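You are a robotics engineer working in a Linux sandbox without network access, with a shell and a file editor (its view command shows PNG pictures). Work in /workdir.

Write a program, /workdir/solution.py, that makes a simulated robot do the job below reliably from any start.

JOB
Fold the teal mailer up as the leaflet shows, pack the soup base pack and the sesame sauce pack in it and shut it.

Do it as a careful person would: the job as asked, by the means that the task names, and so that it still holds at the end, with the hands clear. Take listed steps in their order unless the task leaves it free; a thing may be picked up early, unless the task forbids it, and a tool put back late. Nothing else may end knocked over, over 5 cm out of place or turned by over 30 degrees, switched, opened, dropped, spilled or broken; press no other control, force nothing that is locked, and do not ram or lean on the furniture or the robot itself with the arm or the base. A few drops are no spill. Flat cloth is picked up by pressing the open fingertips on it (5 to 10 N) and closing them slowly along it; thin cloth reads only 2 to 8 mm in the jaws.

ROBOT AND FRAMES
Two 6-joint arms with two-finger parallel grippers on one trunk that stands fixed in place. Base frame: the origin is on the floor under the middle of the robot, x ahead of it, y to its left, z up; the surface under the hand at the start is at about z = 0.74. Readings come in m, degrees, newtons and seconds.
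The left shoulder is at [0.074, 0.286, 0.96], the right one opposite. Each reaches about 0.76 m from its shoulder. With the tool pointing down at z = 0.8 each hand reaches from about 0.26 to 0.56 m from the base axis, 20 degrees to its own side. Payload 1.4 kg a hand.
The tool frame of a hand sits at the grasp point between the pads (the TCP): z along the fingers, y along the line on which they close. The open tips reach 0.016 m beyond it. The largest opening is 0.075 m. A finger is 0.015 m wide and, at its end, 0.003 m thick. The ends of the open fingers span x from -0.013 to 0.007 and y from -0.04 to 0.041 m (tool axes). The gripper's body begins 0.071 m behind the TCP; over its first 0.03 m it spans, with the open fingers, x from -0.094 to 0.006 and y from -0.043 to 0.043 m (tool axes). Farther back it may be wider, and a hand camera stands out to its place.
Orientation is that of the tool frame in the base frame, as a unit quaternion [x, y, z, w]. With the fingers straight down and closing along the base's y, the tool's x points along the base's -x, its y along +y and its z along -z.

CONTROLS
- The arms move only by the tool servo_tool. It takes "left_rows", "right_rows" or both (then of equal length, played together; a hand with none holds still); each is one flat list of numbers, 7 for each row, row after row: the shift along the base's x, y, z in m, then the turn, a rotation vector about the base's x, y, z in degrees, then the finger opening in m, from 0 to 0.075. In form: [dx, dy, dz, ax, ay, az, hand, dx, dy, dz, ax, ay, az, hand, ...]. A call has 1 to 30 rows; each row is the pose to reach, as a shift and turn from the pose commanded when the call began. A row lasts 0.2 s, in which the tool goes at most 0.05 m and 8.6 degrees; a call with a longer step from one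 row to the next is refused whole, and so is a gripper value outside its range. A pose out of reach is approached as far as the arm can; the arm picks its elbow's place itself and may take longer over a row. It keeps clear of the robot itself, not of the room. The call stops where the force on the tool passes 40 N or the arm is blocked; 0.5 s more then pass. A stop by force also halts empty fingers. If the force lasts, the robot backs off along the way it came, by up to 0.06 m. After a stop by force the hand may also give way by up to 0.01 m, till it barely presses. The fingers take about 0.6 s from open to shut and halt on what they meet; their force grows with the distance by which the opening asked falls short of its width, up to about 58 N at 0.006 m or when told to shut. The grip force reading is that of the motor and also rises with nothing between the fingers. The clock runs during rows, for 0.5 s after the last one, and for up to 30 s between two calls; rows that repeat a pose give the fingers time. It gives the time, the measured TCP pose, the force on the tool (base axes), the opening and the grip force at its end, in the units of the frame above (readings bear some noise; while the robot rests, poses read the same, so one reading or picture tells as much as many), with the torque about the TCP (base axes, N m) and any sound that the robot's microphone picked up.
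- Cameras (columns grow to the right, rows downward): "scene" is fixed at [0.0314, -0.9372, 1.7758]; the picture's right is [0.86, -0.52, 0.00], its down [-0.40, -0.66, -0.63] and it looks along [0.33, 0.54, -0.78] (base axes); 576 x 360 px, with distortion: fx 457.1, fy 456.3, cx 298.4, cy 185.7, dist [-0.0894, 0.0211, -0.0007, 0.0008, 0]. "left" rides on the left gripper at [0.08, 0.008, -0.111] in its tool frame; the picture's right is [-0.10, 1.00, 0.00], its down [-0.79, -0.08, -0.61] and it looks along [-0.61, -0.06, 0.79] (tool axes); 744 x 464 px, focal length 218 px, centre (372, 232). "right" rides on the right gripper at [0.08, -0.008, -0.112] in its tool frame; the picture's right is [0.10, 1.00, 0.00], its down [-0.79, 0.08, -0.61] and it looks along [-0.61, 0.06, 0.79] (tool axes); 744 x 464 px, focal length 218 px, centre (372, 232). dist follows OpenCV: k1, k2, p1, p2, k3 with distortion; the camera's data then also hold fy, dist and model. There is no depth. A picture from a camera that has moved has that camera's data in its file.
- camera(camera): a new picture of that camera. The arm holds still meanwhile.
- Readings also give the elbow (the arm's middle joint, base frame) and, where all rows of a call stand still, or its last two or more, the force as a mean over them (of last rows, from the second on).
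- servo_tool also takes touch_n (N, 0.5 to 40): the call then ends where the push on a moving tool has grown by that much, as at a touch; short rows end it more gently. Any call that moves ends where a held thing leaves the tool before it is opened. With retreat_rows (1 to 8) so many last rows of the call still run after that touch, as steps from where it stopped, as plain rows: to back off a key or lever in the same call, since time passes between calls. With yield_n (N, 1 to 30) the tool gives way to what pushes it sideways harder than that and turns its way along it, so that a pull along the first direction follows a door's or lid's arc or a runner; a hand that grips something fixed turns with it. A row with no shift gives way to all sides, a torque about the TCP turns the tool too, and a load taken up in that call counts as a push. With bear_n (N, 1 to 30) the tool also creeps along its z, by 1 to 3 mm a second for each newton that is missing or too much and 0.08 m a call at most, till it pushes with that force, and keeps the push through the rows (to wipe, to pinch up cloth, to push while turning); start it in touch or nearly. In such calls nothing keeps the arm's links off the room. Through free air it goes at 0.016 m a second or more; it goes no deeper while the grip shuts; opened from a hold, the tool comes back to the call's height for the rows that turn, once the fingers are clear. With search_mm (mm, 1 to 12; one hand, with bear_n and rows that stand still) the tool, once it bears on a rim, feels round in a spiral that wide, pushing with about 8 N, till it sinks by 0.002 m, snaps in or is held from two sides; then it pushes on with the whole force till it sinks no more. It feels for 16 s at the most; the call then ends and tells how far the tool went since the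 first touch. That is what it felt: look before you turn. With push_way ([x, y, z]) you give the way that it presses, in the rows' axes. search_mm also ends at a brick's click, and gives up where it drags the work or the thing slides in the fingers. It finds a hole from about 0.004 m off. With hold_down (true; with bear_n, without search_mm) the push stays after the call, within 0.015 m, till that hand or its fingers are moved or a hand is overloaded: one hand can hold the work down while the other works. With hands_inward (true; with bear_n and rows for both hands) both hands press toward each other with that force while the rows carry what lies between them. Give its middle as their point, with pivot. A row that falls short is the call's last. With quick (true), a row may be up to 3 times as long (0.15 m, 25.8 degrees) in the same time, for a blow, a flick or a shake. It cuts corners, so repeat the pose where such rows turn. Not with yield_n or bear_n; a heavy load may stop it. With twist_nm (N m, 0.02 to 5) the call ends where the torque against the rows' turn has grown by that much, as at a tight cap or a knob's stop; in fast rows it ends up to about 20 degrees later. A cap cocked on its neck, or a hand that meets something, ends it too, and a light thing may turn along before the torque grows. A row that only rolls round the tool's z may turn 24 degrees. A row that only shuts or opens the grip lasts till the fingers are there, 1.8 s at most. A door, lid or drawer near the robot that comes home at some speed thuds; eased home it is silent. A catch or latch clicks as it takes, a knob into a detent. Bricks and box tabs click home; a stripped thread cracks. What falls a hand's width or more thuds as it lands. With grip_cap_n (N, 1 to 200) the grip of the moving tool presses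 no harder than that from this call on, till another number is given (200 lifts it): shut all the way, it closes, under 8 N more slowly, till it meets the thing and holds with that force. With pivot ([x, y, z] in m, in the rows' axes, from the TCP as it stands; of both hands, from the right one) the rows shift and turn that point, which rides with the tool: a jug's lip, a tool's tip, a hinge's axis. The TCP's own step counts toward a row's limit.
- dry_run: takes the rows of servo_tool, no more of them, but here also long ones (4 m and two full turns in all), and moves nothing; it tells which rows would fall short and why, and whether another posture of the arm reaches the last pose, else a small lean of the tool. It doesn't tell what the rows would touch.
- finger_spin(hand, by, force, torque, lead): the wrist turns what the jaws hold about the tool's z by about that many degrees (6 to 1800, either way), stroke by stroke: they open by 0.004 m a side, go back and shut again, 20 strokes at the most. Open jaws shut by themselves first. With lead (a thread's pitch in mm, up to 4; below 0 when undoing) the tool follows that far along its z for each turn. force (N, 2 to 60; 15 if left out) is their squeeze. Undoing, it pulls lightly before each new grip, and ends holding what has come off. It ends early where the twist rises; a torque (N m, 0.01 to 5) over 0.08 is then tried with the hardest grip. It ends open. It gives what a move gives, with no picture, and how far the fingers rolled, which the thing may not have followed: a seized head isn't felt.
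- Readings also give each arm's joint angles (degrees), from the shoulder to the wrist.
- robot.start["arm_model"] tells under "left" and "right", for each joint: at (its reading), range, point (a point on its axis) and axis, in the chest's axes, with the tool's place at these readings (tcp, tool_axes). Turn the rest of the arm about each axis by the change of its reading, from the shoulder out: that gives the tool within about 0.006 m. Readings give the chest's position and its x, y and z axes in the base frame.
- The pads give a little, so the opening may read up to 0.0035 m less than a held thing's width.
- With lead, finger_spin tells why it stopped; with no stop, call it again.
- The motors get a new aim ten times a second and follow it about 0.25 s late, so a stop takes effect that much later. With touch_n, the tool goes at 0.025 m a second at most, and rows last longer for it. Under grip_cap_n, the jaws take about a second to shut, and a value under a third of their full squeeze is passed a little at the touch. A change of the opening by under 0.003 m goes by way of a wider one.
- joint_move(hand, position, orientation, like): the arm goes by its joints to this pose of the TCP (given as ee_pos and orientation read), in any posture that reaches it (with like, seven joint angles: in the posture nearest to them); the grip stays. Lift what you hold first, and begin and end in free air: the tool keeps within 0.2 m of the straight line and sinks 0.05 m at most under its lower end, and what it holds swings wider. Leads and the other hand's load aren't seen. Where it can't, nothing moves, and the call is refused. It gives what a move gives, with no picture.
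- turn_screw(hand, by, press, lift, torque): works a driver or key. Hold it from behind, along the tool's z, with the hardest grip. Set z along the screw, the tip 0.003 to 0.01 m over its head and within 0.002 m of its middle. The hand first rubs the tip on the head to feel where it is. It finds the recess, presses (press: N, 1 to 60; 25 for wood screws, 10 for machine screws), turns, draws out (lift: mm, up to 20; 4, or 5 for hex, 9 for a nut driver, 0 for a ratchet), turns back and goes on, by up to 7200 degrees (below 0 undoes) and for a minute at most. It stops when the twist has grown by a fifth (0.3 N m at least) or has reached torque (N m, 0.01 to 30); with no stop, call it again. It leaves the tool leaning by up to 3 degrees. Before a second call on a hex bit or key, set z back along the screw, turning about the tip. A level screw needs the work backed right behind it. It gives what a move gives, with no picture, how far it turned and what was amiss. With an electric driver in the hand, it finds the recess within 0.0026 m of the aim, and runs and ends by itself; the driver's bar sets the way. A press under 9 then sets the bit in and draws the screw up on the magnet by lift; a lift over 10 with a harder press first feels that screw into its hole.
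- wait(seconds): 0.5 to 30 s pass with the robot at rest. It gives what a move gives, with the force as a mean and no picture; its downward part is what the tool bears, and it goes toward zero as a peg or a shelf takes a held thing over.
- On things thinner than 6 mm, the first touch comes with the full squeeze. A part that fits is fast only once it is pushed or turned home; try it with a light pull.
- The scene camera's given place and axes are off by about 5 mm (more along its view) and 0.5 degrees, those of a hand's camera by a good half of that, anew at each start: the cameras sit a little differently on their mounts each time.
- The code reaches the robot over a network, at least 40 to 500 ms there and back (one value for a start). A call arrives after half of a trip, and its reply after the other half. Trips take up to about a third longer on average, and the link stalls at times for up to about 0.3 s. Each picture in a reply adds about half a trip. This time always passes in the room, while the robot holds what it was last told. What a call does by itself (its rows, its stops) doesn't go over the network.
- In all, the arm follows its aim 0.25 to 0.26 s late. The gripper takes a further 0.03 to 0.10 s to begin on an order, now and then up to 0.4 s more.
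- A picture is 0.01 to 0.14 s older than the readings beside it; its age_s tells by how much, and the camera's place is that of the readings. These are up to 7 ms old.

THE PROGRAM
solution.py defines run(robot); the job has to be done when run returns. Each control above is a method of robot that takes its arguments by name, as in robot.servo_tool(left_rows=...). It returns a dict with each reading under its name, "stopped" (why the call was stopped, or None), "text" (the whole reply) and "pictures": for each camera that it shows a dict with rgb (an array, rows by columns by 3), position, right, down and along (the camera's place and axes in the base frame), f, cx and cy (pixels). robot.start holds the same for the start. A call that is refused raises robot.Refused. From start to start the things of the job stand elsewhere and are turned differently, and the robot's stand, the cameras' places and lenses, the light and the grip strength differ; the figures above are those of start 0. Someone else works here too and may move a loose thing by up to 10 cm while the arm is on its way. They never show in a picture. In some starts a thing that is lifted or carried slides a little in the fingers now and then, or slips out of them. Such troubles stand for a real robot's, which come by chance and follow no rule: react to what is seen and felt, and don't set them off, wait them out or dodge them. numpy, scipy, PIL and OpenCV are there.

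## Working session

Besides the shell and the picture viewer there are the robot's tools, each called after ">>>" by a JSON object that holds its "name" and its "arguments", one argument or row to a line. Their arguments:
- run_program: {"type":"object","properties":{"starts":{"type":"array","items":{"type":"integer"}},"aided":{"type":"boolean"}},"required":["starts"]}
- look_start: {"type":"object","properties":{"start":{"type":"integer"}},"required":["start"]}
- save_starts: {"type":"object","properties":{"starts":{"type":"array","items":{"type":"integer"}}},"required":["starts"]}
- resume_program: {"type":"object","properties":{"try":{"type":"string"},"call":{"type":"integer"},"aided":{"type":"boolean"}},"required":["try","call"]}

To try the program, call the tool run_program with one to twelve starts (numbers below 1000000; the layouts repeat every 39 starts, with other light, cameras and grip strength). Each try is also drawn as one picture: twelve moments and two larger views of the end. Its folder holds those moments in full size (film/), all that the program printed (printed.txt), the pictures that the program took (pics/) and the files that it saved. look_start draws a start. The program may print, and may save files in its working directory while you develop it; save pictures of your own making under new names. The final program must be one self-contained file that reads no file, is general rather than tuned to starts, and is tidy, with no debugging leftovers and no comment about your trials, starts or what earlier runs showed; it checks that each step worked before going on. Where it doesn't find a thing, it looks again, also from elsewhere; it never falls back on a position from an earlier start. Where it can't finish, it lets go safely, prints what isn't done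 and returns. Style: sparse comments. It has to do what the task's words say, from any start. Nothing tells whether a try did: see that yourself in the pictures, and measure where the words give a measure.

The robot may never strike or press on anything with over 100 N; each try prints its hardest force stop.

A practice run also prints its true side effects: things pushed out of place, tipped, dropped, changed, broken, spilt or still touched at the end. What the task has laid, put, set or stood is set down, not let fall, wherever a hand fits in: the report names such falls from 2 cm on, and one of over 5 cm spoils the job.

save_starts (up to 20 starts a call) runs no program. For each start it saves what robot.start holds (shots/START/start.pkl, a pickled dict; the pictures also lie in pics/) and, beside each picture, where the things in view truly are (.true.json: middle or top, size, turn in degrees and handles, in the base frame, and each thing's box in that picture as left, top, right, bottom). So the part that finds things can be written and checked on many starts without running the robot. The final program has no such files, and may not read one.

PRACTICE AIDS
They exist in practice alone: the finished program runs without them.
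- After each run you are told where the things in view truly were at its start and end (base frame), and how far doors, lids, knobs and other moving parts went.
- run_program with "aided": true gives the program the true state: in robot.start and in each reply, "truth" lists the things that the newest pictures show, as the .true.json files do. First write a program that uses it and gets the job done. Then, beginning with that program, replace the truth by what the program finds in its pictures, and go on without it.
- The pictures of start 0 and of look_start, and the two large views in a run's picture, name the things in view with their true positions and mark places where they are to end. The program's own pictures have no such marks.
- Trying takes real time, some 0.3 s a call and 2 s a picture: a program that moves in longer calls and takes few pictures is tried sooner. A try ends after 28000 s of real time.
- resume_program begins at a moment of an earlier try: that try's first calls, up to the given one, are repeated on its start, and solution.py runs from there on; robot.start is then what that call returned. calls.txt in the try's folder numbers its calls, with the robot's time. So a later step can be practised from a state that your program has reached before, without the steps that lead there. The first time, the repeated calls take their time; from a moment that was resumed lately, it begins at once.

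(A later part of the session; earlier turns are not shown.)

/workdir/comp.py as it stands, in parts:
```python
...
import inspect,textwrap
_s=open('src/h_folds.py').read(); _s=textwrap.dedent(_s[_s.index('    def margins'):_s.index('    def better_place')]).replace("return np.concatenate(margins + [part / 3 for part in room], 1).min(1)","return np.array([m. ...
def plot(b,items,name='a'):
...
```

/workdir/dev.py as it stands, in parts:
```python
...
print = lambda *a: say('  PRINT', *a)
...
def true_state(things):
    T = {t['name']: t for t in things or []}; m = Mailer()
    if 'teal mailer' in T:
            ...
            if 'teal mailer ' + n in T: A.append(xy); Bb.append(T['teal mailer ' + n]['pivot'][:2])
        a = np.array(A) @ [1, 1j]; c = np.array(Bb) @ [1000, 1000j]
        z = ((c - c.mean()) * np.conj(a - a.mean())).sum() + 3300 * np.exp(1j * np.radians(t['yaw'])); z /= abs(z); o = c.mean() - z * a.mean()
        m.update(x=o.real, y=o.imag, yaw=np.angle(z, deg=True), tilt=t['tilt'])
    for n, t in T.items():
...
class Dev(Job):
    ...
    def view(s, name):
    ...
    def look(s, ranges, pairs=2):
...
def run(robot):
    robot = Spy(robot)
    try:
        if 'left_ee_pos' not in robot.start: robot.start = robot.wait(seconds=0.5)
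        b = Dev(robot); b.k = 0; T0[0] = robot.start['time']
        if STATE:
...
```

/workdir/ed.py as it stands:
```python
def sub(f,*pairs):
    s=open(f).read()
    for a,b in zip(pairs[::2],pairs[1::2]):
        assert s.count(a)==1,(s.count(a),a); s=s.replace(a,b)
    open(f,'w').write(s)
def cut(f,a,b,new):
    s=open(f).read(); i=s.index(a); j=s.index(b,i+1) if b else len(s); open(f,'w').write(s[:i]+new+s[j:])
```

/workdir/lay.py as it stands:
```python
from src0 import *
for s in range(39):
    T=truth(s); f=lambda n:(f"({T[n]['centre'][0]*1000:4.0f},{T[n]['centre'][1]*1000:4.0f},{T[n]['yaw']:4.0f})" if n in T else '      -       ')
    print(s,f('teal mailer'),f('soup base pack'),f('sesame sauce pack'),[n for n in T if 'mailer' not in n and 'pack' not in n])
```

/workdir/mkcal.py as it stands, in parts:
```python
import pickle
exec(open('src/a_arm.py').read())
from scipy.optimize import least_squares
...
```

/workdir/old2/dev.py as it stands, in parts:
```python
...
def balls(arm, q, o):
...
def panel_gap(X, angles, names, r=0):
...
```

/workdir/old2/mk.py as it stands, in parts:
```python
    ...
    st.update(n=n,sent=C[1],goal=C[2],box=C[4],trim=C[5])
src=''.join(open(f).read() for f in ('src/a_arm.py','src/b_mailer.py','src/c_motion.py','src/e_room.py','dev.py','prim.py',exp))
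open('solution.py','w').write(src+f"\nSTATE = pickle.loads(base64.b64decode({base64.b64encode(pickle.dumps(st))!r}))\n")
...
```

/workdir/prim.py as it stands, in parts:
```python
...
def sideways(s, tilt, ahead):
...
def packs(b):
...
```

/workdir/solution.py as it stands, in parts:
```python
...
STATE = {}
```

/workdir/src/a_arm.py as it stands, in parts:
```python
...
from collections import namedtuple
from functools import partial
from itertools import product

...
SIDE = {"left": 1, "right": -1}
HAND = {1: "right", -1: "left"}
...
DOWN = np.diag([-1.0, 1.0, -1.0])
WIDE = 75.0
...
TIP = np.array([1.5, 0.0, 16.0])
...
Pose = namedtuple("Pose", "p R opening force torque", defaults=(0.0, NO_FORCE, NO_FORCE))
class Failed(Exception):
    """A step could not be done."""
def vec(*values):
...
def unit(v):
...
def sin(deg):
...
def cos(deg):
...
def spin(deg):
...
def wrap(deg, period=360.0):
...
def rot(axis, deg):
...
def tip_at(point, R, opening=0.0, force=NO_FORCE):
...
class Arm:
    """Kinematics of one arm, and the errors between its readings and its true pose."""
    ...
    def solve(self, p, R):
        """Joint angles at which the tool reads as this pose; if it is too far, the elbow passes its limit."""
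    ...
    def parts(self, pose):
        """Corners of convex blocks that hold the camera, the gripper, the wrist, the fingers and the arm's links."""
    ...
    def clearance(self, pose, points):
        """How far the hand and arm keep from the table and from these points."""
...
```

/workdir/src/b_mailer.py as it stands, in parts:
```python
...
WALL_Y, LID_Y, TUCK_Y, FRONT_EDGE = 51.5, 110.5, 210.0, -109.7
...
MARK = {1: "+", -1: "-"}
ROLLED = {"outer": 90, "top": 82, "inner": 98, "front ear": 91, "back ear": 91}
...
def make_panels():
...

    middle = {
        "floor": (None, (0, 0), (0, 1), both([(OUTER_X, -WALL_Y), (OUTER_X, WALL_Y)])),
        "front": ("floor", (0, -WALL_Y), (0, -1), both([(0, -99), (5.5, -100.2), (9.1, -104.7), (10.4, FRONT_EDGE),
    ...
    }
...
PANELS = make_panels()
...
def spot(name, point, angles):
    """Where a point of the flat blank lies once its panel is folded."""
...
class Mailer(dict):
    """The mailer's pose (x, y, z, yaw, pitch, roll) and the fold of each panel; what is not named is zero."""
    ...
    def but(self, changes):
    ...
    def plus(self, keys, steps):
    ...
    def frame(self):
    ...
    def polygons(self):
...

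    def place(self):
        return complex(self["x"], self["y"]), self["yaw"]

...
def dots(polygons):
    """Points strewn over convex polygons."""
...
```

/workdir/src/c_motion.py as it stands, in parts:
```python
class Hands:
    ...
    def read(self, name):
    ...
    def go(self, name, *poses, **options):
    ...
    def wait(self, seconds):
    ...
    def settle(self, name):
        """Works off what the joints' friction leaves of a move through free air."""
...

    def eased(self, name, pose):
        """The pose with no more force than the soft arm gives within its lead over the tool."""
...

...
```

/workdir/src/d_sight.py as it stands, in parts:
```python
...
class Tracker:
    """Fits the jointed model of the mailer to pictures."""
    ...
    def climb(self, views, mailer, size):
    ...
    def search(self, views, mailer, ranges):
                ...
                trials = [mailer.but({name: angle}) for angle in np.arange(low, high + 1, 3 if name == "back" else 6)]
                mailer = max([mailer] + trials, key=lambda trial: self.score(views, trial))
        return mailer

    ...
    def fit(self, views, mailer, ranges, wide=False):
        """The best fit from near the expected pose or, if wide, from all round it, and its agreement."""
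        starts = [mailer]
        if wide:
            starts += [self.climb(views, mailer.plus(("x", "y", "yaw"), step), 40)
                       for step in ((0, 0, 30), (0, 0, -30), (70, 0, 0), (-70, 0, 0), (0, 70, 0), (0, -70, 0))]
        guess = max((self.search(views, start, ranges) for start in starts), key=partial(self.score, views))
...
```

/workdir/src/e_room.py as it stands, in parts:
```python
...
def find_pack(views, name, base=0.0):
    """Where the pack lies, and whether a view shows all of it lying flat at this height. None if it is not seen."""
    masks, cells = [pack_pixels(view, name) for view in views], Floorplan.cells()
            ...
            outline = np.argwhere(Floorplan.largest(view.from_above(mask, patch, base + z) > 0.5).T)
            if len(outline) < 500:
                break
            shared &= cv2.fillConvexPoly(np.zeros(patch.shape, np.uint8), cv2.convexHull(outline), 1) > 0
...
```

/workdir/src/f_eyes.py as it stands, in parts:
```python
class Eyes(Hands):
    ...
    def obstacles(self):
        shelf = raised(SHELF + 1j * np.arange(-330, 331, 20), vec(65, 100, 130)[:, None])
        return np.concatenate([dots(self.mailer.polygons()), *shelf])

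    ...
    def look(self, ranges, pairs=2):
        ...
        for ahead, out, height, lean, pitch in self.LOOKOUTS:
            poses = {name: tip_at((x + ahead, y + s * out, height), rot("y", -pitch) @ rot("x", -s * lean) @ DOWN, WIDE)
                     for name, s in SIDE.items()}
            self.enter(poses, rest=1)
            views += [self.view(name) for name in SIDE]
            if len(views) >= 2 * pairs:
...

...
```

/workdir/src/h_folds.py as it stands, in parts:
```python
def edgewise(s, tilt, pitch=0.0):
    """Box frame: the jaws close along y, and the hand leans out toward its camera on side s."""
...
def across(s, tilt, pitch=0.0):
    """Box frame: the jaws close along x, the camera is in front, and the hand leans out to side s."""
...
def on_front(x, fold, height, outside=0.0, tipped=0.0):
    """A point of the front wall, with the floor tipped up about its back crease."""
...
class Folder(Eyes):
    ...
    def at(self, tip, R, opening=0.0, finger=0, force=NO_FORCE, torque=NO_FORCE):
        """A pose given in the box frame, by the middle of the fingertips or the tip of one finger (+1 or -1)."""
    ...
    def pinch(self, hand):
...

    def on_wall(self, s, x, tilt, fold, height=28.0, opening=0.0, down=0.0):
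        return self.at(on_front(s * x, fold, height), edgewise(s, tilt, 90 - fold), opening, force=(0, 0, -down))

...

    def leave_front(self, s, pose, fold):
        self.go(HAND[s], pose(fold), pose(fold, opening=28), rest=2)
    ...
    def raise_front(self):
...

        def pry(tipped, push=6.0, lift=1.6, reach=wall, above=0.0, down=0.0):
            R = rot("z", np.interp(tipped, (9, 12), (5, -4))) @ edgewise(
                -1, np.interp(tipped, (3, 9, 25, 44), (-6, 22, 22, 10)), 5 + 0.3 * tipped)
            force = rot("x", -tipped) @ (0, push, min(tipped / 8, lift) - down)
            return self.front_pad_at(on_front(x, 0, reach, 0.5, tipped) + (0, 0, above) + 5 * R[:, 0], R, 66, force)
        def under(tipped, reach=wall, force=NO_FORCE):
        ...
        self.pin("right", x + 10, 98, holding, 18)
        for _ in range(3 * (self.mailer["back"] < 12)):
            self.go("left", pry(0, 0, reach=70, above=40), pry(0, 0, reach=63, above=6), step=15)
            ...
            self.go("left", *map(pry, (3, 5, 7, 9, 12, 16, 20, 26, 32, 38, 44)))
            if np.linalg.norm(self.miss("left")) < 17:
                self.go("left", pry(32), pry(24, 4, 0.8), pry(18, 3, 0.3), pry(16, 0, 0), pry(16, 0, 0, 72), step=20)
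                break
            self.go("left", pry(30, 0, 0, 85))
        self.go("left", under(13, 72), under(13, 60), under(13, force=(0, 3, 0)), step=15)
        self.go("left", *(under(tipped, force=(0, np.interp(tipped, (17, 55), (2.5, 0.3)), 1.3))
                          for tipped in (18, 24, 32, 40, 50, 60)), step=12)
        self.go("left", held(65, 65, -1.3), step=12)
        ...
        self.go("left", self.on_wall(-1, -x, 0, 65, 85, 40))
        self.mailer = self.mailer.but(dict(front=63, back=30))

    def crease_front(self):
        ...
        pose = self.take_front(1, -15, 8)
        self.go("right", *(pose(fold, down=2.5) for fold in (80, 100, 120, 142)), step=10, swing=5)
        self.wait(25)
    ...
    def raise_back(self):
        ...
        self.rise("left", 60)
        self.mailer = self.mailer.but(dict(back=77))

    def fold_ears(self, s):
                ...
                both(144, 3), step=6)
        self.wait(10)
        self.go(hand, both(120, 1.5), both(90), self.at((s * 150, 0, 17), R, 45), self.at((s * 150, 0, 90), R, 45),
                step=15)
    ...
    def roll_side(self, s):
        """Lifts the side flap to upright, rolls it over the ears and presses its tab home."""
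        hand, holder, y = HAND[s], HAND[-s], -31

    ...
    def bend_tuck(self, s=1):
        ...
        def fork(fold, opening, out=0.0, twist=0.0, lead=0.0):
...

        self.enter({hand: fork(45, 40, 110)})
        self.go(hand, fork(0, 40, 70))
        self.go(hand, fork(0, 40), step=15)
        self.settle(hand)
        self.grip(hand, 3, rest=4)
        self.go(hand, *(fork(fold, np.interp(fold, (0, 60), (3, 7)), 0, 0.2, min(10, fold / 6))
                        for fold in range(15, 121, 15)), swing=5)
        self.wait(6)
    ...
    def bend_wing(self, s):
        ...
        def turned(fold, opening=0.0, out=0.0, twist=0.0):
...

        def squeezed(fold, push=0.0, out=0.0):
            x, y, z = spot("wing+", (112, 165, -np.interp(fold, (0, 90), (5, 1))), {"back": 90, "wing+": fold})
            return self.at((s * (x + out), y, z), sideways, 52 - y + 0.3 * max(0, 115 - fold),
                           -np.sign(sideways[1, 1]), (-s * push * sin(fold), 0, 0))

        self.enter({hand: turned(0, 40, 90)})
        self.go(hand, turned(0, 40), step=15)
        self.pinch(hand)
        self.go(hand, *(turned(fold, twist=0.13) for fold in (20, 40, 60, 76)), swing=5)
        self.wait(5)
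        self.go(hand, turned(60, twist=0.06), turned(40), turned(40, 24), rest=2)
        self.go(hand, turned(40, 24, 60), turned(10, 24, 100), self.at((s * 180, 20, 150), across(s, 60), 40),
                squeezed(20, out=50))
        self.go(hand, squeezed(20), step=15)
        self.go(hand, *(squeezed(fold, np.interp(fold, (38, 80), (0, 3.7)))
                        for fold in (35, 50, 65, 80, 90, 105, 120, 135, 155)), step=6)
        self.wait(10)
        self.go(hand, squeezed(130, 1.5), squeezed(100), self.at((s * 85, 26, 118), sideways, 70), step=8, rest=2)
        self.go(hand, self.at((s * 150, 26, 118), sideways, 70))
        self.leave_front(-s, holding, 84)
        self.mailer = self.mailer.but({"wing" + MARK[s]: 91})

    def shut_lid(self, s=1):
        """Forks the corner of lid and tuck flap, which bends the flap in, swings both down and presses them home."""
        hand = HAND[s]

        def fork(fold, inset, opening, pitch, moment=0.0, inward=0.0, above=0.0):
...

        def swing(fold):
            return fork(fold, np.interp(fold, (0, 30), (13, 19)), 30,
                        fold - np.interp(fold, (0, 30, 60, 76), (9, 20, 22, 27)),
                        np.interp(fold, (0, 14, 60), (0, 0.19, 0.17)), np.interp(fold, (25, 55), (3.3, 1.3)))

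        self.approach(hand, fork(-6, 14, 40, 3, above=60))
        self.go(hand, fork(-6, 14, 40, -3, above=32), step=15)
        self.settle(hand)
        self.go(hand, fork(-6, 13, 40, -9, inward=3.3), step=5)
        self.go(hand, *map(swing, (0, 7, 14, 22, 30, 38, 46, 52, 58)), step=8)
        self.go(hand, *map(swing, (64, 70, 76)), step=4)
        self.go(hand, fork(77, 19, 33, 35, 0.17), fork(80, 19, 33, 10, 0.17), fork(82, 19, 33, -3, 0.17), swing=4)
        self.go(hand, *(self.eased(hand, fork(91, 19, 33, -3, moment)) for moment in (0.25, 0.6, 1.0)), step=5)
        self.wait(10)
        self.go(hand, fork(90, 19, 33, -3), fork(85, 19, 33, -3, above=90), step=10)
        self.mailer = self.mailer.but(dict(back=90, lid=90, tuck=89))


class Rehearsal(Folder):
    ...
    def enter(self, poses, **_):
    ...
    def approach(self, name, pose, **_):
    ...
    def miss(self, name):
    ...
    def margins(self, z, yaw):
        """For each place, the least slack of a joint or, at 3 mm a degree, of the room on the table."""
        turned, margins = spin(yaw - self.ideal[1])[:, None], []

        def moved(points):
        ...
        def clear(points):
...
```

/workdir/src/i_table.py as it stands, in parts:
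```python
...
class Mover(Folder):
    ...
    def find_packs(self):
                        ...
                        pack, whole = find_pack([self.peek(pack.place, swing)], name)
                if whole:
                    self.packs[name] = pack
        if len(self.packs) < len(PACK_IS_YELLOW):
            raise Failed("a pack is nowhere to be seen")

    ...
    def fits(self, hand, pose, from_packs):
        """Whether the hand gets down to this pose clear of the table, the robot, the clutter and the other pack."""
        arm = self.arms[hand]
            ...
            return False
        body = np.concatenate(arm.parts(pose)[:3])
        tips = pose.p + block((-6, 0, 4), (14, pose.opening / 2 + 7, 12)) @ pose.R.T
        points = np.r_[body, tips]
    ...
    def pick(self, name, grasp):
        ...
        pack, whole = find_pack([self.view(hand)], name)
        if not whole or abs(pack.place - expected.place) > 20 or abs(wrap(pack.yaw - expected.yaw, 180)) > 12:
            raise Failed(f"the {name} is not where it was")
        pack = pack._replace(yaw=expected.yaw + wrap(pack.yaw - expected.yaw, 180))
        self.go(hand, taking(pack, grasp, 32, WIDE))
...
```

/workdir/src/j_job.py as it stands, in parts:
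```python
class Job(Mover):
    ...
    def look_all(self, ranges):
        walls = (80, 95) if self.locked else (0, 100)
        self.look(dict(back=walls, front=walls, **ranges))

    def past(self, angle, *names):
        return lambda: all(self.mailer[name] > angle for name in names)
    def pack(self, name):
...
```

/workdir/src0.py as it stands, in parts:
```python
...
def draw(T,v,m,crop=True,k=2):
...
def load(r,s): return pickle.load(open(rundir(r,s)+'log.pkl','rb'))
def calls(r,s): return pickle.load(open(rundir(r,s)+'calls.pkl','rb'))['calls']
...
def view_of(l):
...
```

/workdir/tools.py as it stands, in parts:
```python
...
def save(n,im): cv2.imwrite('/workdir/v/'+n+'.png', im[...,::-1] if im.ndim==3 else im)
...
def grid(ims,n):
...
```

```bash
cd /workdir && python3 tr.py 73 0 302 320 | cut -c1-150; python3 - <<'E'
from ed import *
sub('src/a_arm.py',"from functools import partial\n","from contextlib import suppress\nfrom functools import partial\n")
sub('src/b_mailer.py','"floor": (None, (0, 0), (0, 1),','"floor": (None, (0, WALL_Y), (0, -1),',
'''    def place(self):
''','''    def rocked(self, tipped):
        """The mailer resting on its floor or, tipped, on its back wall and lid."""
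        return self.but(dict(floor=tipped * self["back"]))

    def stances(self):
        return [self.rocked(False), self.rocked(True)] if 10 < self["back"] < 45 else [self]

    def place(self):
''')
sub('src/d_sight.py','''                mailer = max([mailer] + trials,''','''                if name == "back":
                    trials = [trial.rocked(tipped) for trial in trials for tipped in (False, True)]
                mailer = max([mailer] + trials,''',
'''        starts = [mailer]
        if wide:
            starts += [self.climb(views, mailer.plus(("x", "y", "yaw"), step), 40)
''','''        starts = mailer.stances()
        if wide:
            starts += [self.climb(views, start.plus(("x", "y", "yaw"), step), 40) for start in starts
''')
sub('src/e_room.py',"""            if len(outline) < 500:
""","""            if len(outline) < 500 or view.p[2] > 700:
""",'"""Where the pack lies, and whether a view shows','"""Where the pack lies, and whether a near view shows')
sub('src/f_eyes.py',"[dots(self.mailer.polygons()), *shelf]","[*(dots(mailer.polygons()) for mailer in self.mailer.stances()), *shelf]",
"""            poses = {name: tip_at((x + ahead, y + s * out, height), rot("y", -pitch) @ rot("x", -s * lean) @ DOWN, WIDE)
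                     for name, s in SIDE.items()}
            self.enter(poses, rest=1)
""","""            with suppress(Failed):
                self.enter({name: tip_at((max(x + ahead, 300), y + s * out, height),
                                         rot("y", -pitch) @ rot("x", -s * lean) @ DOWN, WIDE)
                            for name, s in SIDE.items()}, rest=1)
""")
sub('src/c_motion.py','''    def eased(self''','''    def insist(self, name):
        """Pushes harder while the hand stays short of its goal."""
        for _ in range(2):
            goal = self.goal[name]
            if self.miss(name) @ unit(goal.force) < -4:
                self.go(name, goal._replace(force=1.3 * goal.force), step=6)

    def eased(self''')
cut('src/h_folds.py',"    def on_wall(","    def leave_front",'''    def on_wall(self, s, x, tilt, fold, height=28.0, opening=0.0, down=0.0, tipped=0.0):
        return self.at(on_front(s * x, fold, height, 0, tipped), edgewise(s, tilt, 90 - fold - tipped), opening,
                       force=(0, 0, -down))

    def take_front(self, s, x, tilt):
        """Pinches the front wall and sets the floor down. Returns the hand's pose as a function of the wall's fold."""
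        hand, pose = HAND[s], partial(self.on_wall, s, x, tilt)
        fold, tipped = np.clip(self.mailer["front"] + 2, 50, 85), self.mailer["floor"]
        self.approach(hand, pose(fold, 85, 40, tipped=tipped))
        self.go(hand, pose(fold, 28, 28, tipped=tipped), step=12)
        self.settle(hand)
        self.pinch(hand)
        if tipped:
            self.go(hand, pose(max(fold, 65), tipped=tipped / 2), pose(max(fold, 70)), step=12)
            self.mailer = self.mailer.rocked(False)
        return pose

''')
sub('src/h_folds.py',"""        def pry(tipped, push=6.0, lift=1.6, reach=wall""","""        def pry(tipped, push=6.0, lift=2.5, reach=wall""",
"min(tipped / 8, lift) - down)","min(tipped / 8, 1.2 + tipped / 32, lift) - down)",
"""        for _ in range(3 * (self.mailer["back"] < 12)):""","""        for _ in range(4 * (self.mailer["back"] < 12)):""",
"""            if np.linalg.norm(self.miss("left")) < 17:
                self.go("left", pry(32), pry(24, 4, 0.8), pry(18, 3, 0.3), pry(16, 0, 0), pry(16, 0, 0, 72), step=20)
""","""            if self.miss("left") @ unit(pry(44, lift=0).force) < 13:
                self.go("left", pry(32, 6, 1.6), pry(24, 4, 0.8), pry(18, 3, 0.3), pry(16, 0, 0), pry(16, 0, 0, 78), step=20)
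""",
"""        self.go("left", under(13, 72), under(13, 60), under(13, force=(0, 3, 0)), step=15)
""","""        low = np.clip(self.mailer["back"] - 4, 12, 30)
        self.go("left", under(low, 85), under(low, 60), under(low, force=(0, 3, 0)), step=15)
""","for tipped in (18, 24, 32, 40, 50, 60)), step=12)","for tipped in (18, 24, 32, 40, 50, 60) if tipped > low), step=12)",
"dict(front=63, back=30)","dict(front=62, back=28, floor=0)","dict(back=77)","dict(back=79, floor=0)",
"""        turned, margins = spin(yaw - self.ideal[1])[:, None], []
""","""        turned = spin(yaw - self.ideal[1])[:, None]
        margins = [26 - 2 * np.abs(np.angle(turned, deg=True))]
""")
cut('src/h_folds.py',"        def squeezed(fold","        self.wait(10)\n        self.go(hand, squeezed(130",'''        def squeezed(fold, push=0.0, out=0.0):
            x, y, z = spot("wing+", (112, 165, -np.interp(fold, (0, 90), (5, 1))), {"back": 90, "wing+": fold})
            force = -push * vec(s * sin(fold), cos(fold) * np.interp(fold, (90, 140), (1, 0)), 0)
            return self.at((s * (x + out), y, z), sideways, 52 - y + np.interp(fold, (20, 135), (29, 0)),
                           -np.sign(sideways[1, 1]), force)

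        start = self.mailer["wing" + MARK[s]]
        if start < 25:
            self.enter({hand: turned(start, 40, 90)})
            self.go(hand, turned(start, 40), step=15)
            self.pinch(hand)
            self.go(hand, *(turned(fold, twist=0.13) for fold in (25, 42, 60, 76)), swing=5)
            self.wait(5)
            self.go(hand, turned(60, twist=0.06), turned(40), turned(40, 24), rest=2)
            self.go(hand, turned(40, 24, 60), turned(10, 24, 100), self.at((s * 180, 20, 150), across(s, 60), 40),
                    squeezed(20, out=50))
            start = 42
        else:
            self.enter({hand: squeezed(start - 22, out=70)})
        self.go(hand, squeezed(start - 22), step=15)
        self.go(hand, *(squeezed(fold, np.interp(fold, (start - 4, start + 38, 120), (0, 3.7, 5.5)))
                        for fold in np.linspace(start - 7, 122, 7)), step=6)
        self.insist(hand)
        self.go(hand, squeezed(138, 6), squeezed(155, 5), step=6)
''')
sub('src/h_folds.py',"""        self.enter({hand: fork(45, 40, 110)})
        self.go(hand, fork(0, 40, 70))
        self.go(hand, fork(0, 40), step=15)
""","""        start = max(self.mailer["tuck"], 0)
        self.enter({hand: fork(45, 40, 110)})
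        self.go(hand, fork(start, 40, 70))
        self.go(hand, fork(start, 40), step=15)
""","for fold in range(15, 121, 15)), swing=5)","for fold in range(15, 121, 15) if fold > start), swing=5)")
sub('src/i_table.py',"""        if not whole or abs(pack.place - expected.place) > 20 or abs(wrap(pack.yaw - expected.yaw, 180)) > 12:
            raise Failed(f"the {name} is not where it was")
""","""        if not whole:
            raise Failed(f"the {name} is not where it was")
        if abs(pack.place - expected.place) > 20 or abs(wrap(pack.yaw - expected.yaw, 180)) > 12:
            self.packs[name] = pack
            raise Failed(f"the {name} lies elsewhere")
""","""        if whole:
            self.packs[name] = pack

    def ferry""","""        self.packs[name] = pack if whole else place

    def ferry""")
sub('src/j_job.py',"""        self.look(dict(back=walls, front=walls, **ranges))
""","""        self.look(dict(back=walls, front=walls, **ranges))
        self.mailer.update({name + MARK[s]: fold for s in self.locked for name, fold in ROLLED.items()})
""")
sub('dev.py',"tilt=t['tilt'])","tilt=t['tilt'], floor=t['tilt'] * (t['tilt'] > 3))",
"""        a = np.array(A) @ [1, 1j];""","""        A = [(x, 51.5 + (y - 51.5) * cos(t['tilt'])) for x, y in A]
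        a = np.array(A) @ [1, 1j];""","+ 3300 * np.exp","+ (3300 if t['tilt'] < 4 else 1) * np.exp")
E
cat > rl.py <<'E'
"""rl.py RUN START:LOOK ... replays looks with the present tracker"""
from src0 import *
T=Tracker(); ims=[]
for a in sys.argv[2:]:
    s,k=map(int,a.split(':')); D=load(sys.argv[1],s); K=D['looks'][k]; V=[view_of(D['log'][i]) for i in K['pics']]
    for n in range(min(4,len(V)),len(V)+1,2):
        t=time.time(); m,q=T.fit(V[:n],Mailer(K['before']),K['ranges'],n>4)
        print(a,n,f'q{q:.2f} t{time.time()-t:.0f}',*[f"{x}={m[x]:.0f}({K['truth'].get(x,K['truth'].get('tilt',0) if x=='floor' else 0):.0f})" for x in ['x','y','yaw','floor',*K['ranges']]])
        if q>0.6: break
    ims+=[draw(T,v,m) for v in V[:4]]
save('a',grid(ims[:12],4))
E
python3 rl.py 73 6:9 15:10 17:10 19:11 21:7 33:11 38:8 0:9 0:10 9:11
```

```text
302 roll_si r(83,-32,107) m(-1,-2,-2) F(2,4,-2) o0 | x=-4 fr=90 i+=6 fe-=88 t+=7 fe+=89 o+=87 be-=85 be+=88 ba=66 
303 roll_si r(74,-30,65) m(-2,-3,-0) F(1,-2,2) o70 | t+=62 i+=14 o+=90 be+=93 
304 roll_si l(-36,-48,30) m(-1,2,1) F(-1,-1,1) o30 | t+=65 fr=84 i+=12 
305 roll_si l(-136,170,140) m(-3,1,0) F(-1,4,-0) o0 | t+=67 o+=88 be+=90 
306 roll_si l(-57,169,138) m(-2,0,-2) F(-1,-1,1) o0 | 
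307 roll_si l(-57,60,177) m(-2,0,-5) F(-0,5,-1) o0 | li=2 ba=89 
308 roll_si r(83,-38,16) m(5,-7,-7) F(1,-2,1) o25 | x=4 y=-4 ya=3 i+=85 t+=78 fr=82 ba=87 
309 seat_ta r(86,-37,15) m(1,-6,-3) F(-0,1,2) o8 | x=-1 y=-2 o+=90 i+=111 t+=70 
310 seat_ta r(83,-37,16) m(-2,-6,-2) F(1,-0,7) o8 | ya=1 
311 seat_ta r(82,-38,15) m(-3,-7,-3) F(1,-0,9) o9 | t+=71 
312 seat_ta r(83,-39,15) m(-2,-8,-3) F(1,-1,10) o10 | i+=107 t+=74 
313 seat_ta r(84,-40,15) m(-1,-9,-3) F(3,-1,9) o12 | 
314 seat_ta r(84,-41,16) m(-1,-10,-2) F(3,-1,10) o14 | i+=104 t+=76 
315 seat_ta r(85,-41,16) m(0,-10,-2) F(3,-2,11) o17 | ba=89 
316 seat_ta r(87,-43,16) m(2,-12,-2) F(2,-0,12) o20 | 
317 seat_ta r(87,-35,14) m(2,-4,-4) F(-2,-0,-2) o9 | x=1 y=1 ti=2 i+=108 t+=72 
318 roll_si r(87,-34,15) m(2,-3,-3) F(-0,1,-1) o70 | y=-3 ti=0 
319 rise r(85,-34,89) m(0,-3,-4) F(-1,2,-2) o70 | 
320 roll_si l(-222,60,178) m(-2,-0,-4) F(-1,5,-1) o0 r(170,-31,128) m(0,0,-2) F(-1,1,-0) o75 | 
6:9 4 q0.90 t3 x=332(336) y=-86(-89) yaw=-124(-124) floor=26(26) back=27(26) front=77(77)
15:10 4 q0.86 t3 x=390(395) y=-46(-49) yaw=-130(-130) floor=28(28) back=28(27) front=78(78)
17:10 4 q0.95 t1 x=341(340) y=-109(-110) yaw=-144(-144) floor=8(8) back=8(8) front=-2(-2)
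19:11 4 q0.85 t3 x=406(410) y=-53(-57) yaw=-138(-138) floor=26(25) back=26(25) front=78(78)
21:7 4 q0.94 t3 x=375(377) y=-24(-26) yaw=-132(-132) floor=24(23) back=24(24) front=55(55)
33:11 4 q0.90 t3 x=350(353) y=-48(-52) yaw=-135(-135) floor=24(24) back=24(24) front=78(78)
38:8 4 q0.84 t3 x=372(375) y=0(-2) yaw=-128(-128) floor=26(26) back=26(26) front=77(77)
0:9 4 q0.71 t3 x=381(380) y=-54(-54) yaw=-134(-134) floor=0(0) back=28(27) front=63(62)
0:10 4 q0.83 t4 x=382(383) y=-55(-55) yaw=-134(-134) floor=0(1) back=27(27) front=85(83)
9:11 4 q0.81 t4 x=374(374) y=-15(-16) yaw=-137(-137) floor=0(0) back=27(27) front=84(82)
```

```bash
cd /workdir && cat > t1.py <<'E'
exec(open('comp.py').read())
f=lambda v:','.join(f'{x:.0f}' for x in v)
for s in (0,9,11,19):
    C=calls(73,s)
    for i,c in enumerate(C):
        if c['at'][0].startswith('seat_tab') and not C[i-1]['at'][0].startswith('seat_tab'):
            h=c['hands'][0]; m=Mailer(c['mailer']); B,o=m.frame(); out=[]; A=Arm(h)
            j=i
            while C[j]['at'][0].startswith('seat_tab'): j+=1
            for c in (C[i-7],C[i-6],C[i-1],C[i],C[j-2]):
                G,P=Pose(*c['goal'][h]),Pose(*c['pose'][h]); tip=lambda P:B.T@(P.p+P.R@TIP-o); T=c['truth'][0]
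                X,r=balls(A,A.solve(P.p,P.R),P.opening); g=panel_gap((X-o)@B,m.but(dict(back=90)),PANELS,r); g=min(v for k,v in g.items() if k[:3] in('lid','win','tuc'))
                out.append(f"m({f(tip(P)-tip(G))}) f{T.get('front',0):.0f} b{T.get('back',0):.0f} g{g:.0f}")
            print(s,h[0],C[i]['n'],j-i,' | '.join(out))
E
python3 - < t1.py
```

```text
0 r 309 9 m(-1,-2,-2) f90 b66 g32 | m(-2,-3,-0) f90 b66 g10 | m(5,-7,-7) f82 b87 g18 | m(1,-6,-3) f81 b89 g18 | m(2,-12,-2) f81 b89 g17
0 r 344 5 m(-3,-2,0) f90 b82 g32 | m(5,-10,-8) f90 b82 g14 | m(8,-12,-9) f86 b84 g20 | m(3,-11,-5) f85 b85 g19 | m(1,-13,-6) f85 b85 g21
0 l 370 7 m(-1,-1,-1) f85 b85 g80 | m(-1,-2,-3) f85 b0 g32 | m(-6,-3,-1) f86 b86 g16 | m(2,-1,3) f84 b87 g15 | m(1,-4,2) f83 b87 g15
9 r 334 6 m(-1,-0,1) f90 b66 g33 | m(-3,-2,1) f90 b66 g11 | m(2,-5,-4) f84 b88 g18 | m(-5,-3,1) f84 b89 g16 | m(-5,-4,1) f84 b89 g16
9 l 363 5 m(-1,-1,-1) f84 b89 g81 | m(0,-2,-2) f84 b0 g31 | m(-3,-3,-3) f84 b89 g16 | m(2,-1,1) f83 b90 g14 | m(2,-1,1) f83 b90 g14
11 r 335 6 m(-1,1,-1) f90 b66 g31 | m(-4,-2,-1) f90 b66 g9 | m(4,-7,-5) f85 b86 g18 | m(-2,-4,-0) f84 b88 g17 | m(-3,-7,-2) f84 b88 g17
11 l 365 6 m(-1,-0,-2) f84 b88 g81 | m(0,-1,-3) f84 b0 g30 | m(-5,-4,-5) f84 b88 g16 | m(0,-2,-1) f84 b88 g15 | m(2,-5,-1) f83 b88 g16
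19 r 390 6 m(-2,0,1) f90 b66 g32 | m(-3,-2,2) f90 b66 g11 | m(3,-5,-1) f84 b88 g16 | m(-2,-4,2) f84 b88 g15 | m(-3,-6,1) f84 b89 g16
19 l 418 6 m(2,0,-1) f84 b89 g77 | m(2,-1,-3) f84 b0 g29 | m(-1,-2,-1) f84 b89 g13 | m(5,1,2) f83 b88 g12 | m(6,0,3) f82 b89 g11
```

```bash
cd /workdir && python3 - <<'E'
from ed import *
sub('src/h_folds.py',"(80, 100, 120, 142)","(80, 100, 120, 146)","HAND[-s], -31","HAND[-s], -28")
sub('dev.py',"        b = Dev(robot); b.k = 0;","        if robot.start['time'] == 0: STATE.clear()\n        b = Dev(robot); b.k = 0;")
E
python3 dry.py 30 27 17 & python3 mk.py rescue=1 from=073_0:489; wait
```

```text
runs/073_start0 489
27  r8>410-600j r-22>290-510j [-131>9@375-52j,-131].... [7] [7] [12] [-5>8@365-52j,-143] [-72>26@405-45j,-94] [26] [16] [15] r8 r8 [8] [14] [7] [14] 264 2401 33
    put the soup b:pack_in<action r:floor=7 r:front=10
    put the sesame:pack_in<action rx=176
    shut the lid:enter<approach rslack=1
17  r30>420-450j l8>380+0j r8>535-395j [-177>6@345-72j,-143]...... [4] [4] [4] [-3>10@365-22j,-137] [-60>11@395-45j,-97] [2] [-3>11@375-45j,-88] [0>8@385-35j,-100] r8 r8 [-1>10@405-45j,-94] [16] [8] [15] 309 2718 37
    put the soup b:pack_in<action r:floor=7 r:front=10
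```

>>> {"name": "resume_program", "arguments": {
  "try": "073_start0",
  "call": 489,
  "aided": true
}}

```text
start 0: the program ran to its end; ended at 1275 s after 43 calls; force stops 0; side effects: none; picture: runs/074_start0/film.png
truly, at the start (base frame, m): teal mailer middle [0.447, -0.212, 0.741], turned 158.0 degrees; soup base pack middle [0.338, 0.011, 0.748], turned 11.0 degrees; teal mailer inside top [0.445, -0.215, 0.743], turned 158.0 degrees; sesame sauce pack middle [0.47, -0.014, 0.748], turned -37.0 degrees; teal mailer right front ear middle [0.377, -0.097, 0.741], turned to -0.0 degrees (shut 90.0, open 0.0); teal mailer right back ear middle [0.317, -0.245, 0.741], turned to 0.0 degrees (shut 90.0, open 0.0); teal mailer right inner wall middle [0.278, -0.143, 0.741], turned to -0.0 degrees (shut 90.0, open 0.0); teal mailer right lid wing middle [0.295, -0.323, 0.741], turned to 0.0 degrees (shut 90.0, open 0.0); teal mailer right wall top middle [0.307, -0.155, 0.741], turned to -0.0 degrees (shut 90.0, open 0.0); teal mailer right outer wall middle [0.338, -0.167, 0.741], turned to -0.0 degrees (shut 90.0, open 0.0); teal mailer back wall middle [0.416, -0.287, 0.741], turned to -0.0 degrees (shut 90.0, open 0.0); teal mailer lid middle [0.386, -0.36, 0.741], turned to -0.0 degrees (shut 90.0, open 0.0); teal mailer tuck flap middle [0.358, -0.43, 0.741], turned to -0.0 degrees (shut 90.0, open 0.0); teal mailer front wall middle [0.477, -0.137, 0.741], turned to 0.0 degrees (shut 90.0, open 0.0); teal mailer left back ear middle [0.516, -0.326, 0.741], turned to 0.0 degrees (shut 90.0, open 0.0); teal mailer left lid wing middle [0.478, -0.397, 0.741], turned to 0.0 degrees (shut 90.0, open 0.0)
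truly, at the end (base frame, m): teal mailer middle [0.415, -0.052, 0.741], turned -98.0 degrees; teal mailer right wall top middle [0.404, -0.136, 0.801], turned to 78.0 degrees (shut 90.0, open 0.0); teal mailer left wall top middle [0.426, 0.033, 0.801], turned to 81.4 degrees (shut 90.0, open 0.0); teal mailer right front ear middle [0.371, -0.132, 0.772], turned to 89.4 degrees (shut 90.0, open 0.0); teal mailer right lid wing middle [0.406, -0.128, 0.777], turned to 91.3 degrees (shut 90.0, open 0.0); teal mailer left front ear middle [0.394, 0.037, 0.772], turned to 89.7 degrees (shut 90.0, open 0.0); teal mailer right inner wall middle [0.404, -0.133, 0.773], turned to 101.1 degrees (shut 90.0, open 0.0); teal mailer right outer wall middle [0.403, -0.14, 0.771], turned to 89.6 degrees (shut 90.0, open 0.0); teal mailer left lid wing middle [0.426, 0.025, 0.777], turned to 89.0 degrees (shut 90.0, open 0.0); teal mailer left inner wall middle [0.426, 0.029, 0.773], turned to 97.9 degrees (shut 90.0, open 0.0); teal mailer left outer wall middle [0.427, 0.036, 0.771], turned to 89.6 degrees (shut 90.0, open 0.0); teal mailer lid middle [0.415, -0.052, 0.798], turned to 91.4 degrees (shut 90.0, open 0.0); teal mailer front wall middle [0.36, -0.045, 0.77], turned to 82.3 degrees (shut 90.0, open 0.0); teal mailer tuck flap middle [0.366, -0.045, 0.77], turned to 88.0 degrees (shut 90.0, open 0.0); teal mailer back wall middle [0.465, -0.059, 0.771], turned to 91.3 degrees (shut 90.0, open 0.0); leaflet middle [0.773, -0.249, 0.873], turned -83.0 degrees
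truly, parts that move: teal mailer right front ear turns from 90 (shut) to 0 (open) degrees: -0 at the start, -6.7 to 148.6 on the way, 89.4 at the end; teal mailer right back ear turns from 90 (shut) to 0 (open) degrees: 0 at the start, -1 to 143.2 on the way, 89.5 at the end; teal mailer right inner wall turns from 90 (shut) to 0 (open) degrees: -0 at the start, -0 to 110.6 on the way, 101.1 at the end; teal mailer right lid wing turns from 90 (shut) to 0 (open) degrees: 0 at the start, 0 to 154.6 on the way, 91.3 at the end; teal mailer right wall top turns from 90 (shut) to 0 (open) degrees: -0 at the start, -0 to 79.6 on the way, 78 at the end; teal mailer right outer wall turns from 90 (shut) to 0 (open) degrees: -0 at the start, -0 to 90.4 on the way, 89.6 at the end; teal mailer back wall turns from 90 (shut) to 0 (open) degrees: -0 at the start, -0 to 91.3 on the way, 91.3 at the end; teal mailer lid turns from 90 (shut) to 0 (open) degrees: -0 at the start, -0.2 to 91.4 on the way, 91.4 at the end
```

```bash
cd /workdir; ./ll | cut -c1-150; python3 tr.py 74 0 503 530 | cut -c1-130; ls runs/074_start0/film; python3 - <<'E'
from src0 import *
D=load(74,0); K=D['looks'][-1]; T=Tracker()
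save('a',grid([draw(T,view_of(D['log'][i]),Mailer(K['fit']),k=3) for i in K['pics']],4))
E
```

```text
== runs/074_start0
489 t1150 bend_wing -1  
  look0 516 (404,-49,-96) err(0.8,0.9,-0.1) fr=84 ba=90 tu=73 w+=91 w-=87 q 0.70 
516 t1227 shut_lid  
  look1 532 (408,-52,-98) err(0.8,-2.5,-0.0) fr=82 ba=92 li=92 tu=84 w+=106(91) w-=89 q 0.79 
DONE 532 time 1273.5 cpu 6
503 bend_wi l(-113,64,111) m(-2,-0,-4) F(-4,7,-3) o37 | x=2 fr=84 w-=42 fe+=89 i+=101 t+=78 o+=90 t-=82 be+=89 be-=89 o-=90 i-=97 
504 bend_wi l(-57,42,114) m(3,2,-1) F(-4,7,-3) o35 | w-=119 li=3 tu=74 
505 bend_wi l(-47,47,116) m(-1,2,1) F(1,-1,0) o8 | w-=169 
507 bend_wi l(-85,26,115) m(-0,-0,-3) F(-0,1,0) o70 | w-=85 fe-=89 
508 bend_wi l(-151,25,120) m(-1,-1,2) F(2,-3,1) o70 | ba=89 w+=91 
509 leave_f r(36,-55,29) m(1,-0,-1) F(1,-1,0) o28 | 
510 leave_f r(36,-61,102) m(1,1,-4) F(-3,2,-2) o28 | li=-0 
511 enter l(-188,-41,150) m(-2,-0,0) F(-1,-0,-0) o74 r(191,2,149) m(-0,0,-1) F(-0,-2,-0) o75 | 
514 enter l(-119,-66,224) m(-0,-2,-1) F(1,2,0) o74 r(129,-34,222) m(-0,1,-3) F(1,-0,-0) o75 | 
517 enter r(3,41,204) m(0,1,-1) F(-1,2,-1) o40 l(-423,-162,194) m(1,1,4) F(3,-3,-1) o74 | 
518 shut_li r(2,39,178) m(-1,-1,-0) F(2,-4,-2) o40 | 
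519 settle r(3,40,179) m(0,-0,0) F(0,-2,-1) o40 | 
520 shut_li r(5,35,147) m(2,-6,-3) F(2,-4,1) o40 | tu=108 li=4 
521 shut_li r(5,-32,92) m(2,-2,-3) F(3,-1,3) o28 | tu=111 li=61 w-=88 ba=91 
522 shut_li r(4,-34,72) m(1,4,3) F(-0,-1,4) o30 | x=-0 y=5 tu=102 li=75 
523 shut_li r(4,-42,75) m(1,5,1) F(3,-4,2) o33 | y=3 tu=95 li=81 
524 shut_li r(3,-43,62) m(0,5,-0) F(-2,-2,10) o33 | tu=88 li=91 
526 shut_li r(5,-47,158) m(2,1,-3) F(-0,-1,-2) o33 | 
527 enter l(-188,-41,151) m(-2,-0,1) F(-1,0,-0) o74 r(194,3,150) m(3,2,-0) F(0,1,0) o75 | 
530 enter l(-118,-64,226) m(1,0,1) F(-0,5,1) o74 r(131,-35,224) m(1,1,-1) F(0,2,0) o75 | 
00_0s.png
01_42s.png
02_86s.png
03_131s.png
04_193s.png
05_274s.png
06_432s.png
07_606s.png
08_792s.png
09_932s.png
10_1096s.png
11_1275s.png
```

View /workdir/v/a.png

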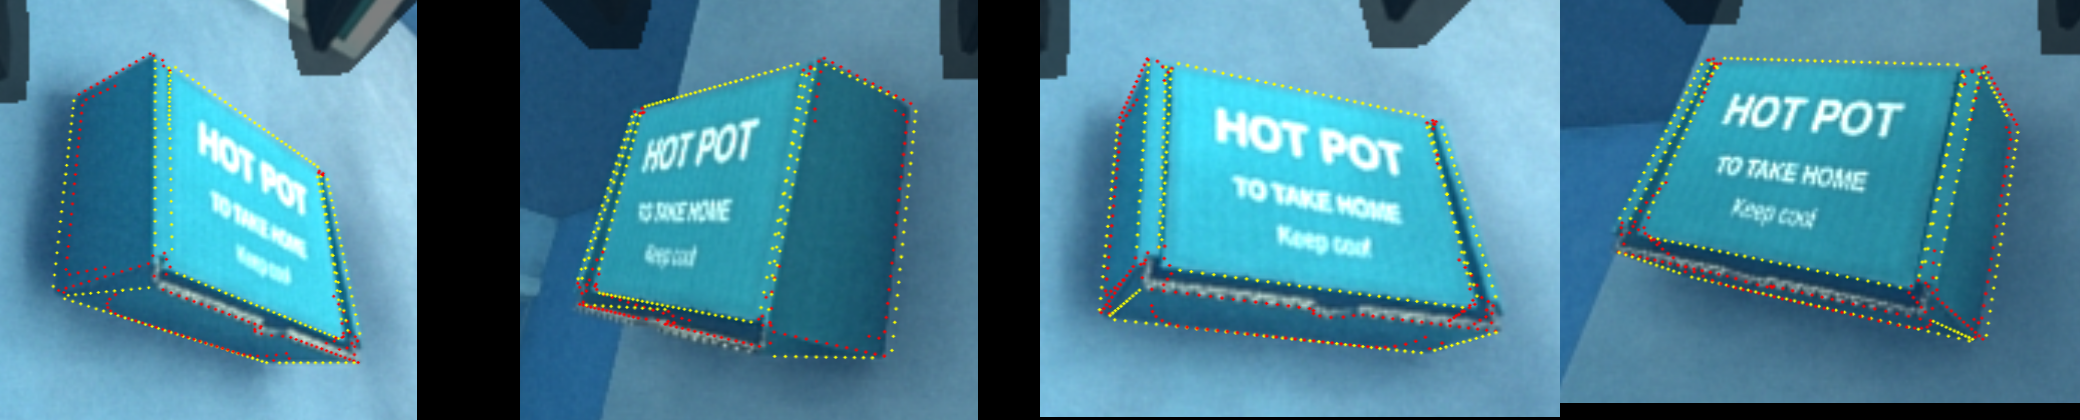

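```bash
cd /workdir && cat > t1.py <<'E'
from src0 import *
for r,s,ns in ((74,0,(504,505,507)),(73,0,(465,505)),(73,19,range(512,517)),(73,9,range(452,455))):
    for c in calls(r,s):
        if c['n'] in ns: h=c['hands'][0]; print(r,s,c['n'],round(c['goal'][h][2],1),round(c['pose'][h][2],1),c['reply'][h+'_finger_force'],{k:round(v) for k,v in c['truth'][0].items() if k[:3] in('win','lid')})
E
python3 - < t1.py; grep -v "^$" runs/074_start0/calls.txt | sed -n '14,20p' | cut -c1-200
```

```text
74 0 504 34.8 35.3 0.6 {'wing-': 119, 'lid': 3}
74 0 505 17.6 8.5 2.1 {'wing-': 169, 'lid': 3}
74 0 507 70 70.0 0.0 {'wing-': 85}
73 0 465 17.6 20.2 1.9 {'wing+': 151, 'lid': 0}
73 0 505 17.6 17.6 0.7 {'wing-': 94, 'lid': 3}
73 19 512 37.4 38.0 0.0 {'wing+': 42}
73 19 513 35.7 36.0 0.1 {'wing+': 42}
73 19 514 35.7 36.0 0.0 {'wing+': 42}
73 19 515 17.6 17.5 1.3 {'wing+': 153, 'lid': 0}
73 9 452 35.7 36.7 0.1 {'wing+': 43, 'lid': 1}
73 9 453 17.6 17.8 0.2 {'wing+': 153, 'lid': 0}
14 22.3 s camera
15 25.1 s servo_tool
16 25.4 s camera
17 28.9 s servo_tool
18 29.2 s camera
19 31.5 s servo_tool
20 31.9 s camera
```

```bash
cd /workdir && python3 - <<'E'
from ed import *
sub('src/h_folds.py',"squeezed(138, 6), squeezed(155, 5), step=6)","squeezed(138, 5.5), squeezed(153, 4), step=3)")
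cut('src/h_folds.py',"        def swing(fold):","        self.go(hand, fork(77",'''        def swing(fold):
            return fork(fold, np.interp(fold, (0, 30), (13, 19)), 30, fold - lag(fold),
                        np.interp(fold - start, (0, 14, 60), (0, 0.19, 0.17)), np.interp(fold, (25, 55), (3.3, 1.3)))

        start, lag = np.clip(self.mailer["lid"], 0, 55), partial(np.interp, xp=(0, 30, 60, 76), fp=(9, 20, 22, 27))
        pitch = start - lag(start)
        entry = [fork(start - 4, -46, 40, pitch + 12), fork(start - 4.5, -18, 40, pitch + 6)]
        self.approach(hand, entry[0])
        self.go(hand, entry[1], step=15)
        self.settle(hand)
        self.go(hand, fork(start - 6, np.interp(start, (0, 30), (13, 19)), 40, pitch, inward=3.3), step=5)
        self.go(hand, *map(swing, np.linspace(start, 58, 9)), step=8)
        self.go(hand, *map(swing, (64, 70, 76)), step=4)
        if self.miss(hand)[2] > 13:
            self.go(hand, swing(58), fork(42, 19, 40, 21), fork(38, -46, 40, 21), step=12)
            self.mailer = self.mailer.but(dict(lid=40))
            raise Failed("a flap caught on the rim")
''')
sub('src/i_table.py',"""        body = np.concatenate(arm.parts(pose)[:3])
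""","""        if self.locked and arm.clearance(pose._replace(p=pose.p + (0, 0, 15)), dots(self.mailer.polygons())) < 4:
            return False
        body = np.concatenate(arm.parts(pose)[:3])
""","clear of the table, the robot, the clutter and the other pack.","clear of the box, the table, the robot, the clutter and the other pack.",
"Whether the hand gets down to this pose clear of the box, the table, the robot, the clutter and the other pack.","Whether the hand gets down to this pose clear of box, table, robot, clutter and the other pack.")
E
python3 dry.py 30 38 & python3 mk.py tries=3 limit=1800; wait; python3 - < lay.py | cut -c1-110 | head -40
```

```text
38  r30>355-460j r42>500-430j [-60>9@375-22j,-131].. [11] [11] [10] [-1>9@375-22j,-137] [-60>26@405-45j,-94] [26] [16] [16] r8 r8 [10] [13] [9] [12] 251 2272 24
    set the packs :put_down<w rx=174
    put the soup b:pack_in<action r:floor=7 r:front=10
    shut the lid:enter<approach rslack=-2
0 ( 447,-212, 158) ( 338,  11,  11) ( 470, -14, -37) []
1 ( 388,-179, -76) ( 437, 179, 103) ( 527,  61,   6) []
2 ( 336, -36, -92) ( 450, 180,  11) ( 576, 112, -91) []
3 ( 537,-151,  57) ( 312, 169, -25) ( 606, 153,-172) ['red t-shirt']
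4 ( 370,-132, -44) ( 354, 104,  72) ( 466, 126,-158) []
5 ( 420,-143, -68) ( 476, 146,   4) ( 607, 154,  41) ['red t-shirt']
6 ( 313,-185, -74) ( 422,  45,  79) ( 531, 128, 175) []
7 ( 382,-154, -61) ( 354,  99, -12) ( 517,  87, 131) []
8 ( 345,  -4, -82) ( 333, 250,-176) ( 499, 216, 120) ['red t-shirt']
9 ( 400,-104, -22) ( 268,  76, 109) ( 441, 189, -17) []
10 ( 392,-190, -85) ( 370, 127, 166) ( 542, 100, -86) []
11 ( 357,-139, 179) ( 253,  30,   7) ( 548,  82, 137) []
12 ( 468,-219, -74) ( 399,  71,  52) ( 530,  32,-111) []
13 ( 366,-113,-151) ( 400, 123, 175) ( 522, 113,-169) []
14 ( 342,-126, -67) ( 349, 140,  -9) ( 649, 102,  94) []
15 ( 532,-122, 142) ( 653, 161, 113) ( 493, 174,  97) ['red t-shirt']
16 ( 427,-272,-100) ( 379, -44,  74) ( 536, -43, -96) []
17 ( 346,-146, -32) ( 252, 226, -80) ( 424, 203, 108) []
18 ( 424,-147,-123) ( 387,  79, 155) ( 545,  97,-138) []
19 ( 492,-311,-108) ( 402, -41,  55) ( 688,   5,  -2) []
20 ( 456,-192, -11) ( 323,  39,  47) ( 508, 105,-175) []
21 ( 430,-100,-101) ( 344,  87, -11) ( 596,  26,  10) []
22 ( 383,-143,-102) ( 399, 137,-157) ( 575,  73,-116) []
23 ( 373,-156,-100) ( 322, 146, 165) ( 503,  69, 110) []
24 ( 378,-252,-103) ( 312,  -2,-120) ( 464,  75, 176) []
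25 ( 310,-168, -66) ( 359, 162, -50) ( 477, 110,  27) []
26 ( 329,-124, -90) ( 205, 155, -46) ( 463, 152, 119) []
27 ( 444,-275, -93) ( 353,  13,  18) ( 550,  11, 158) []
28 ( 388,-143, -84) ( 434, 145,-129) ( 585,  73, 158) []
29 ( 414,-173,-129) ( 439, 144, -66) ( 589, 162, 160) []
30 ( 445,-256, 170) ( 394,  13, -96) ( 579, -30, 103) []
31 ( 449, -82,-135) ( 397, 208,-100) ( 612, 193, -66) ['red t-shirt']
32 ( 376, -65, -99) ( 566, 142,-176) ( 378, 190, -26) []
33 ( 262, -98,-123) ( 263, 189, -10) ( 471, 162,-120) []
34 ( 446, -88,-175) ( 325,  59,  10) ( 459,  65, 172) []
35 ( 288, -15,-105) ( 540,  98,-164) ( 546, 198,-152) []
36 ( 369,-209,-101) ( 314,  30,-154) ( 597,  -8,  52) []
37 ( 362,-130, -91) ( 248, 146,-109) ( 432, 144, -95) []
38 ( 376,-141, -92) ( 367, 159,  19) ( 517, 159,  48) []
```

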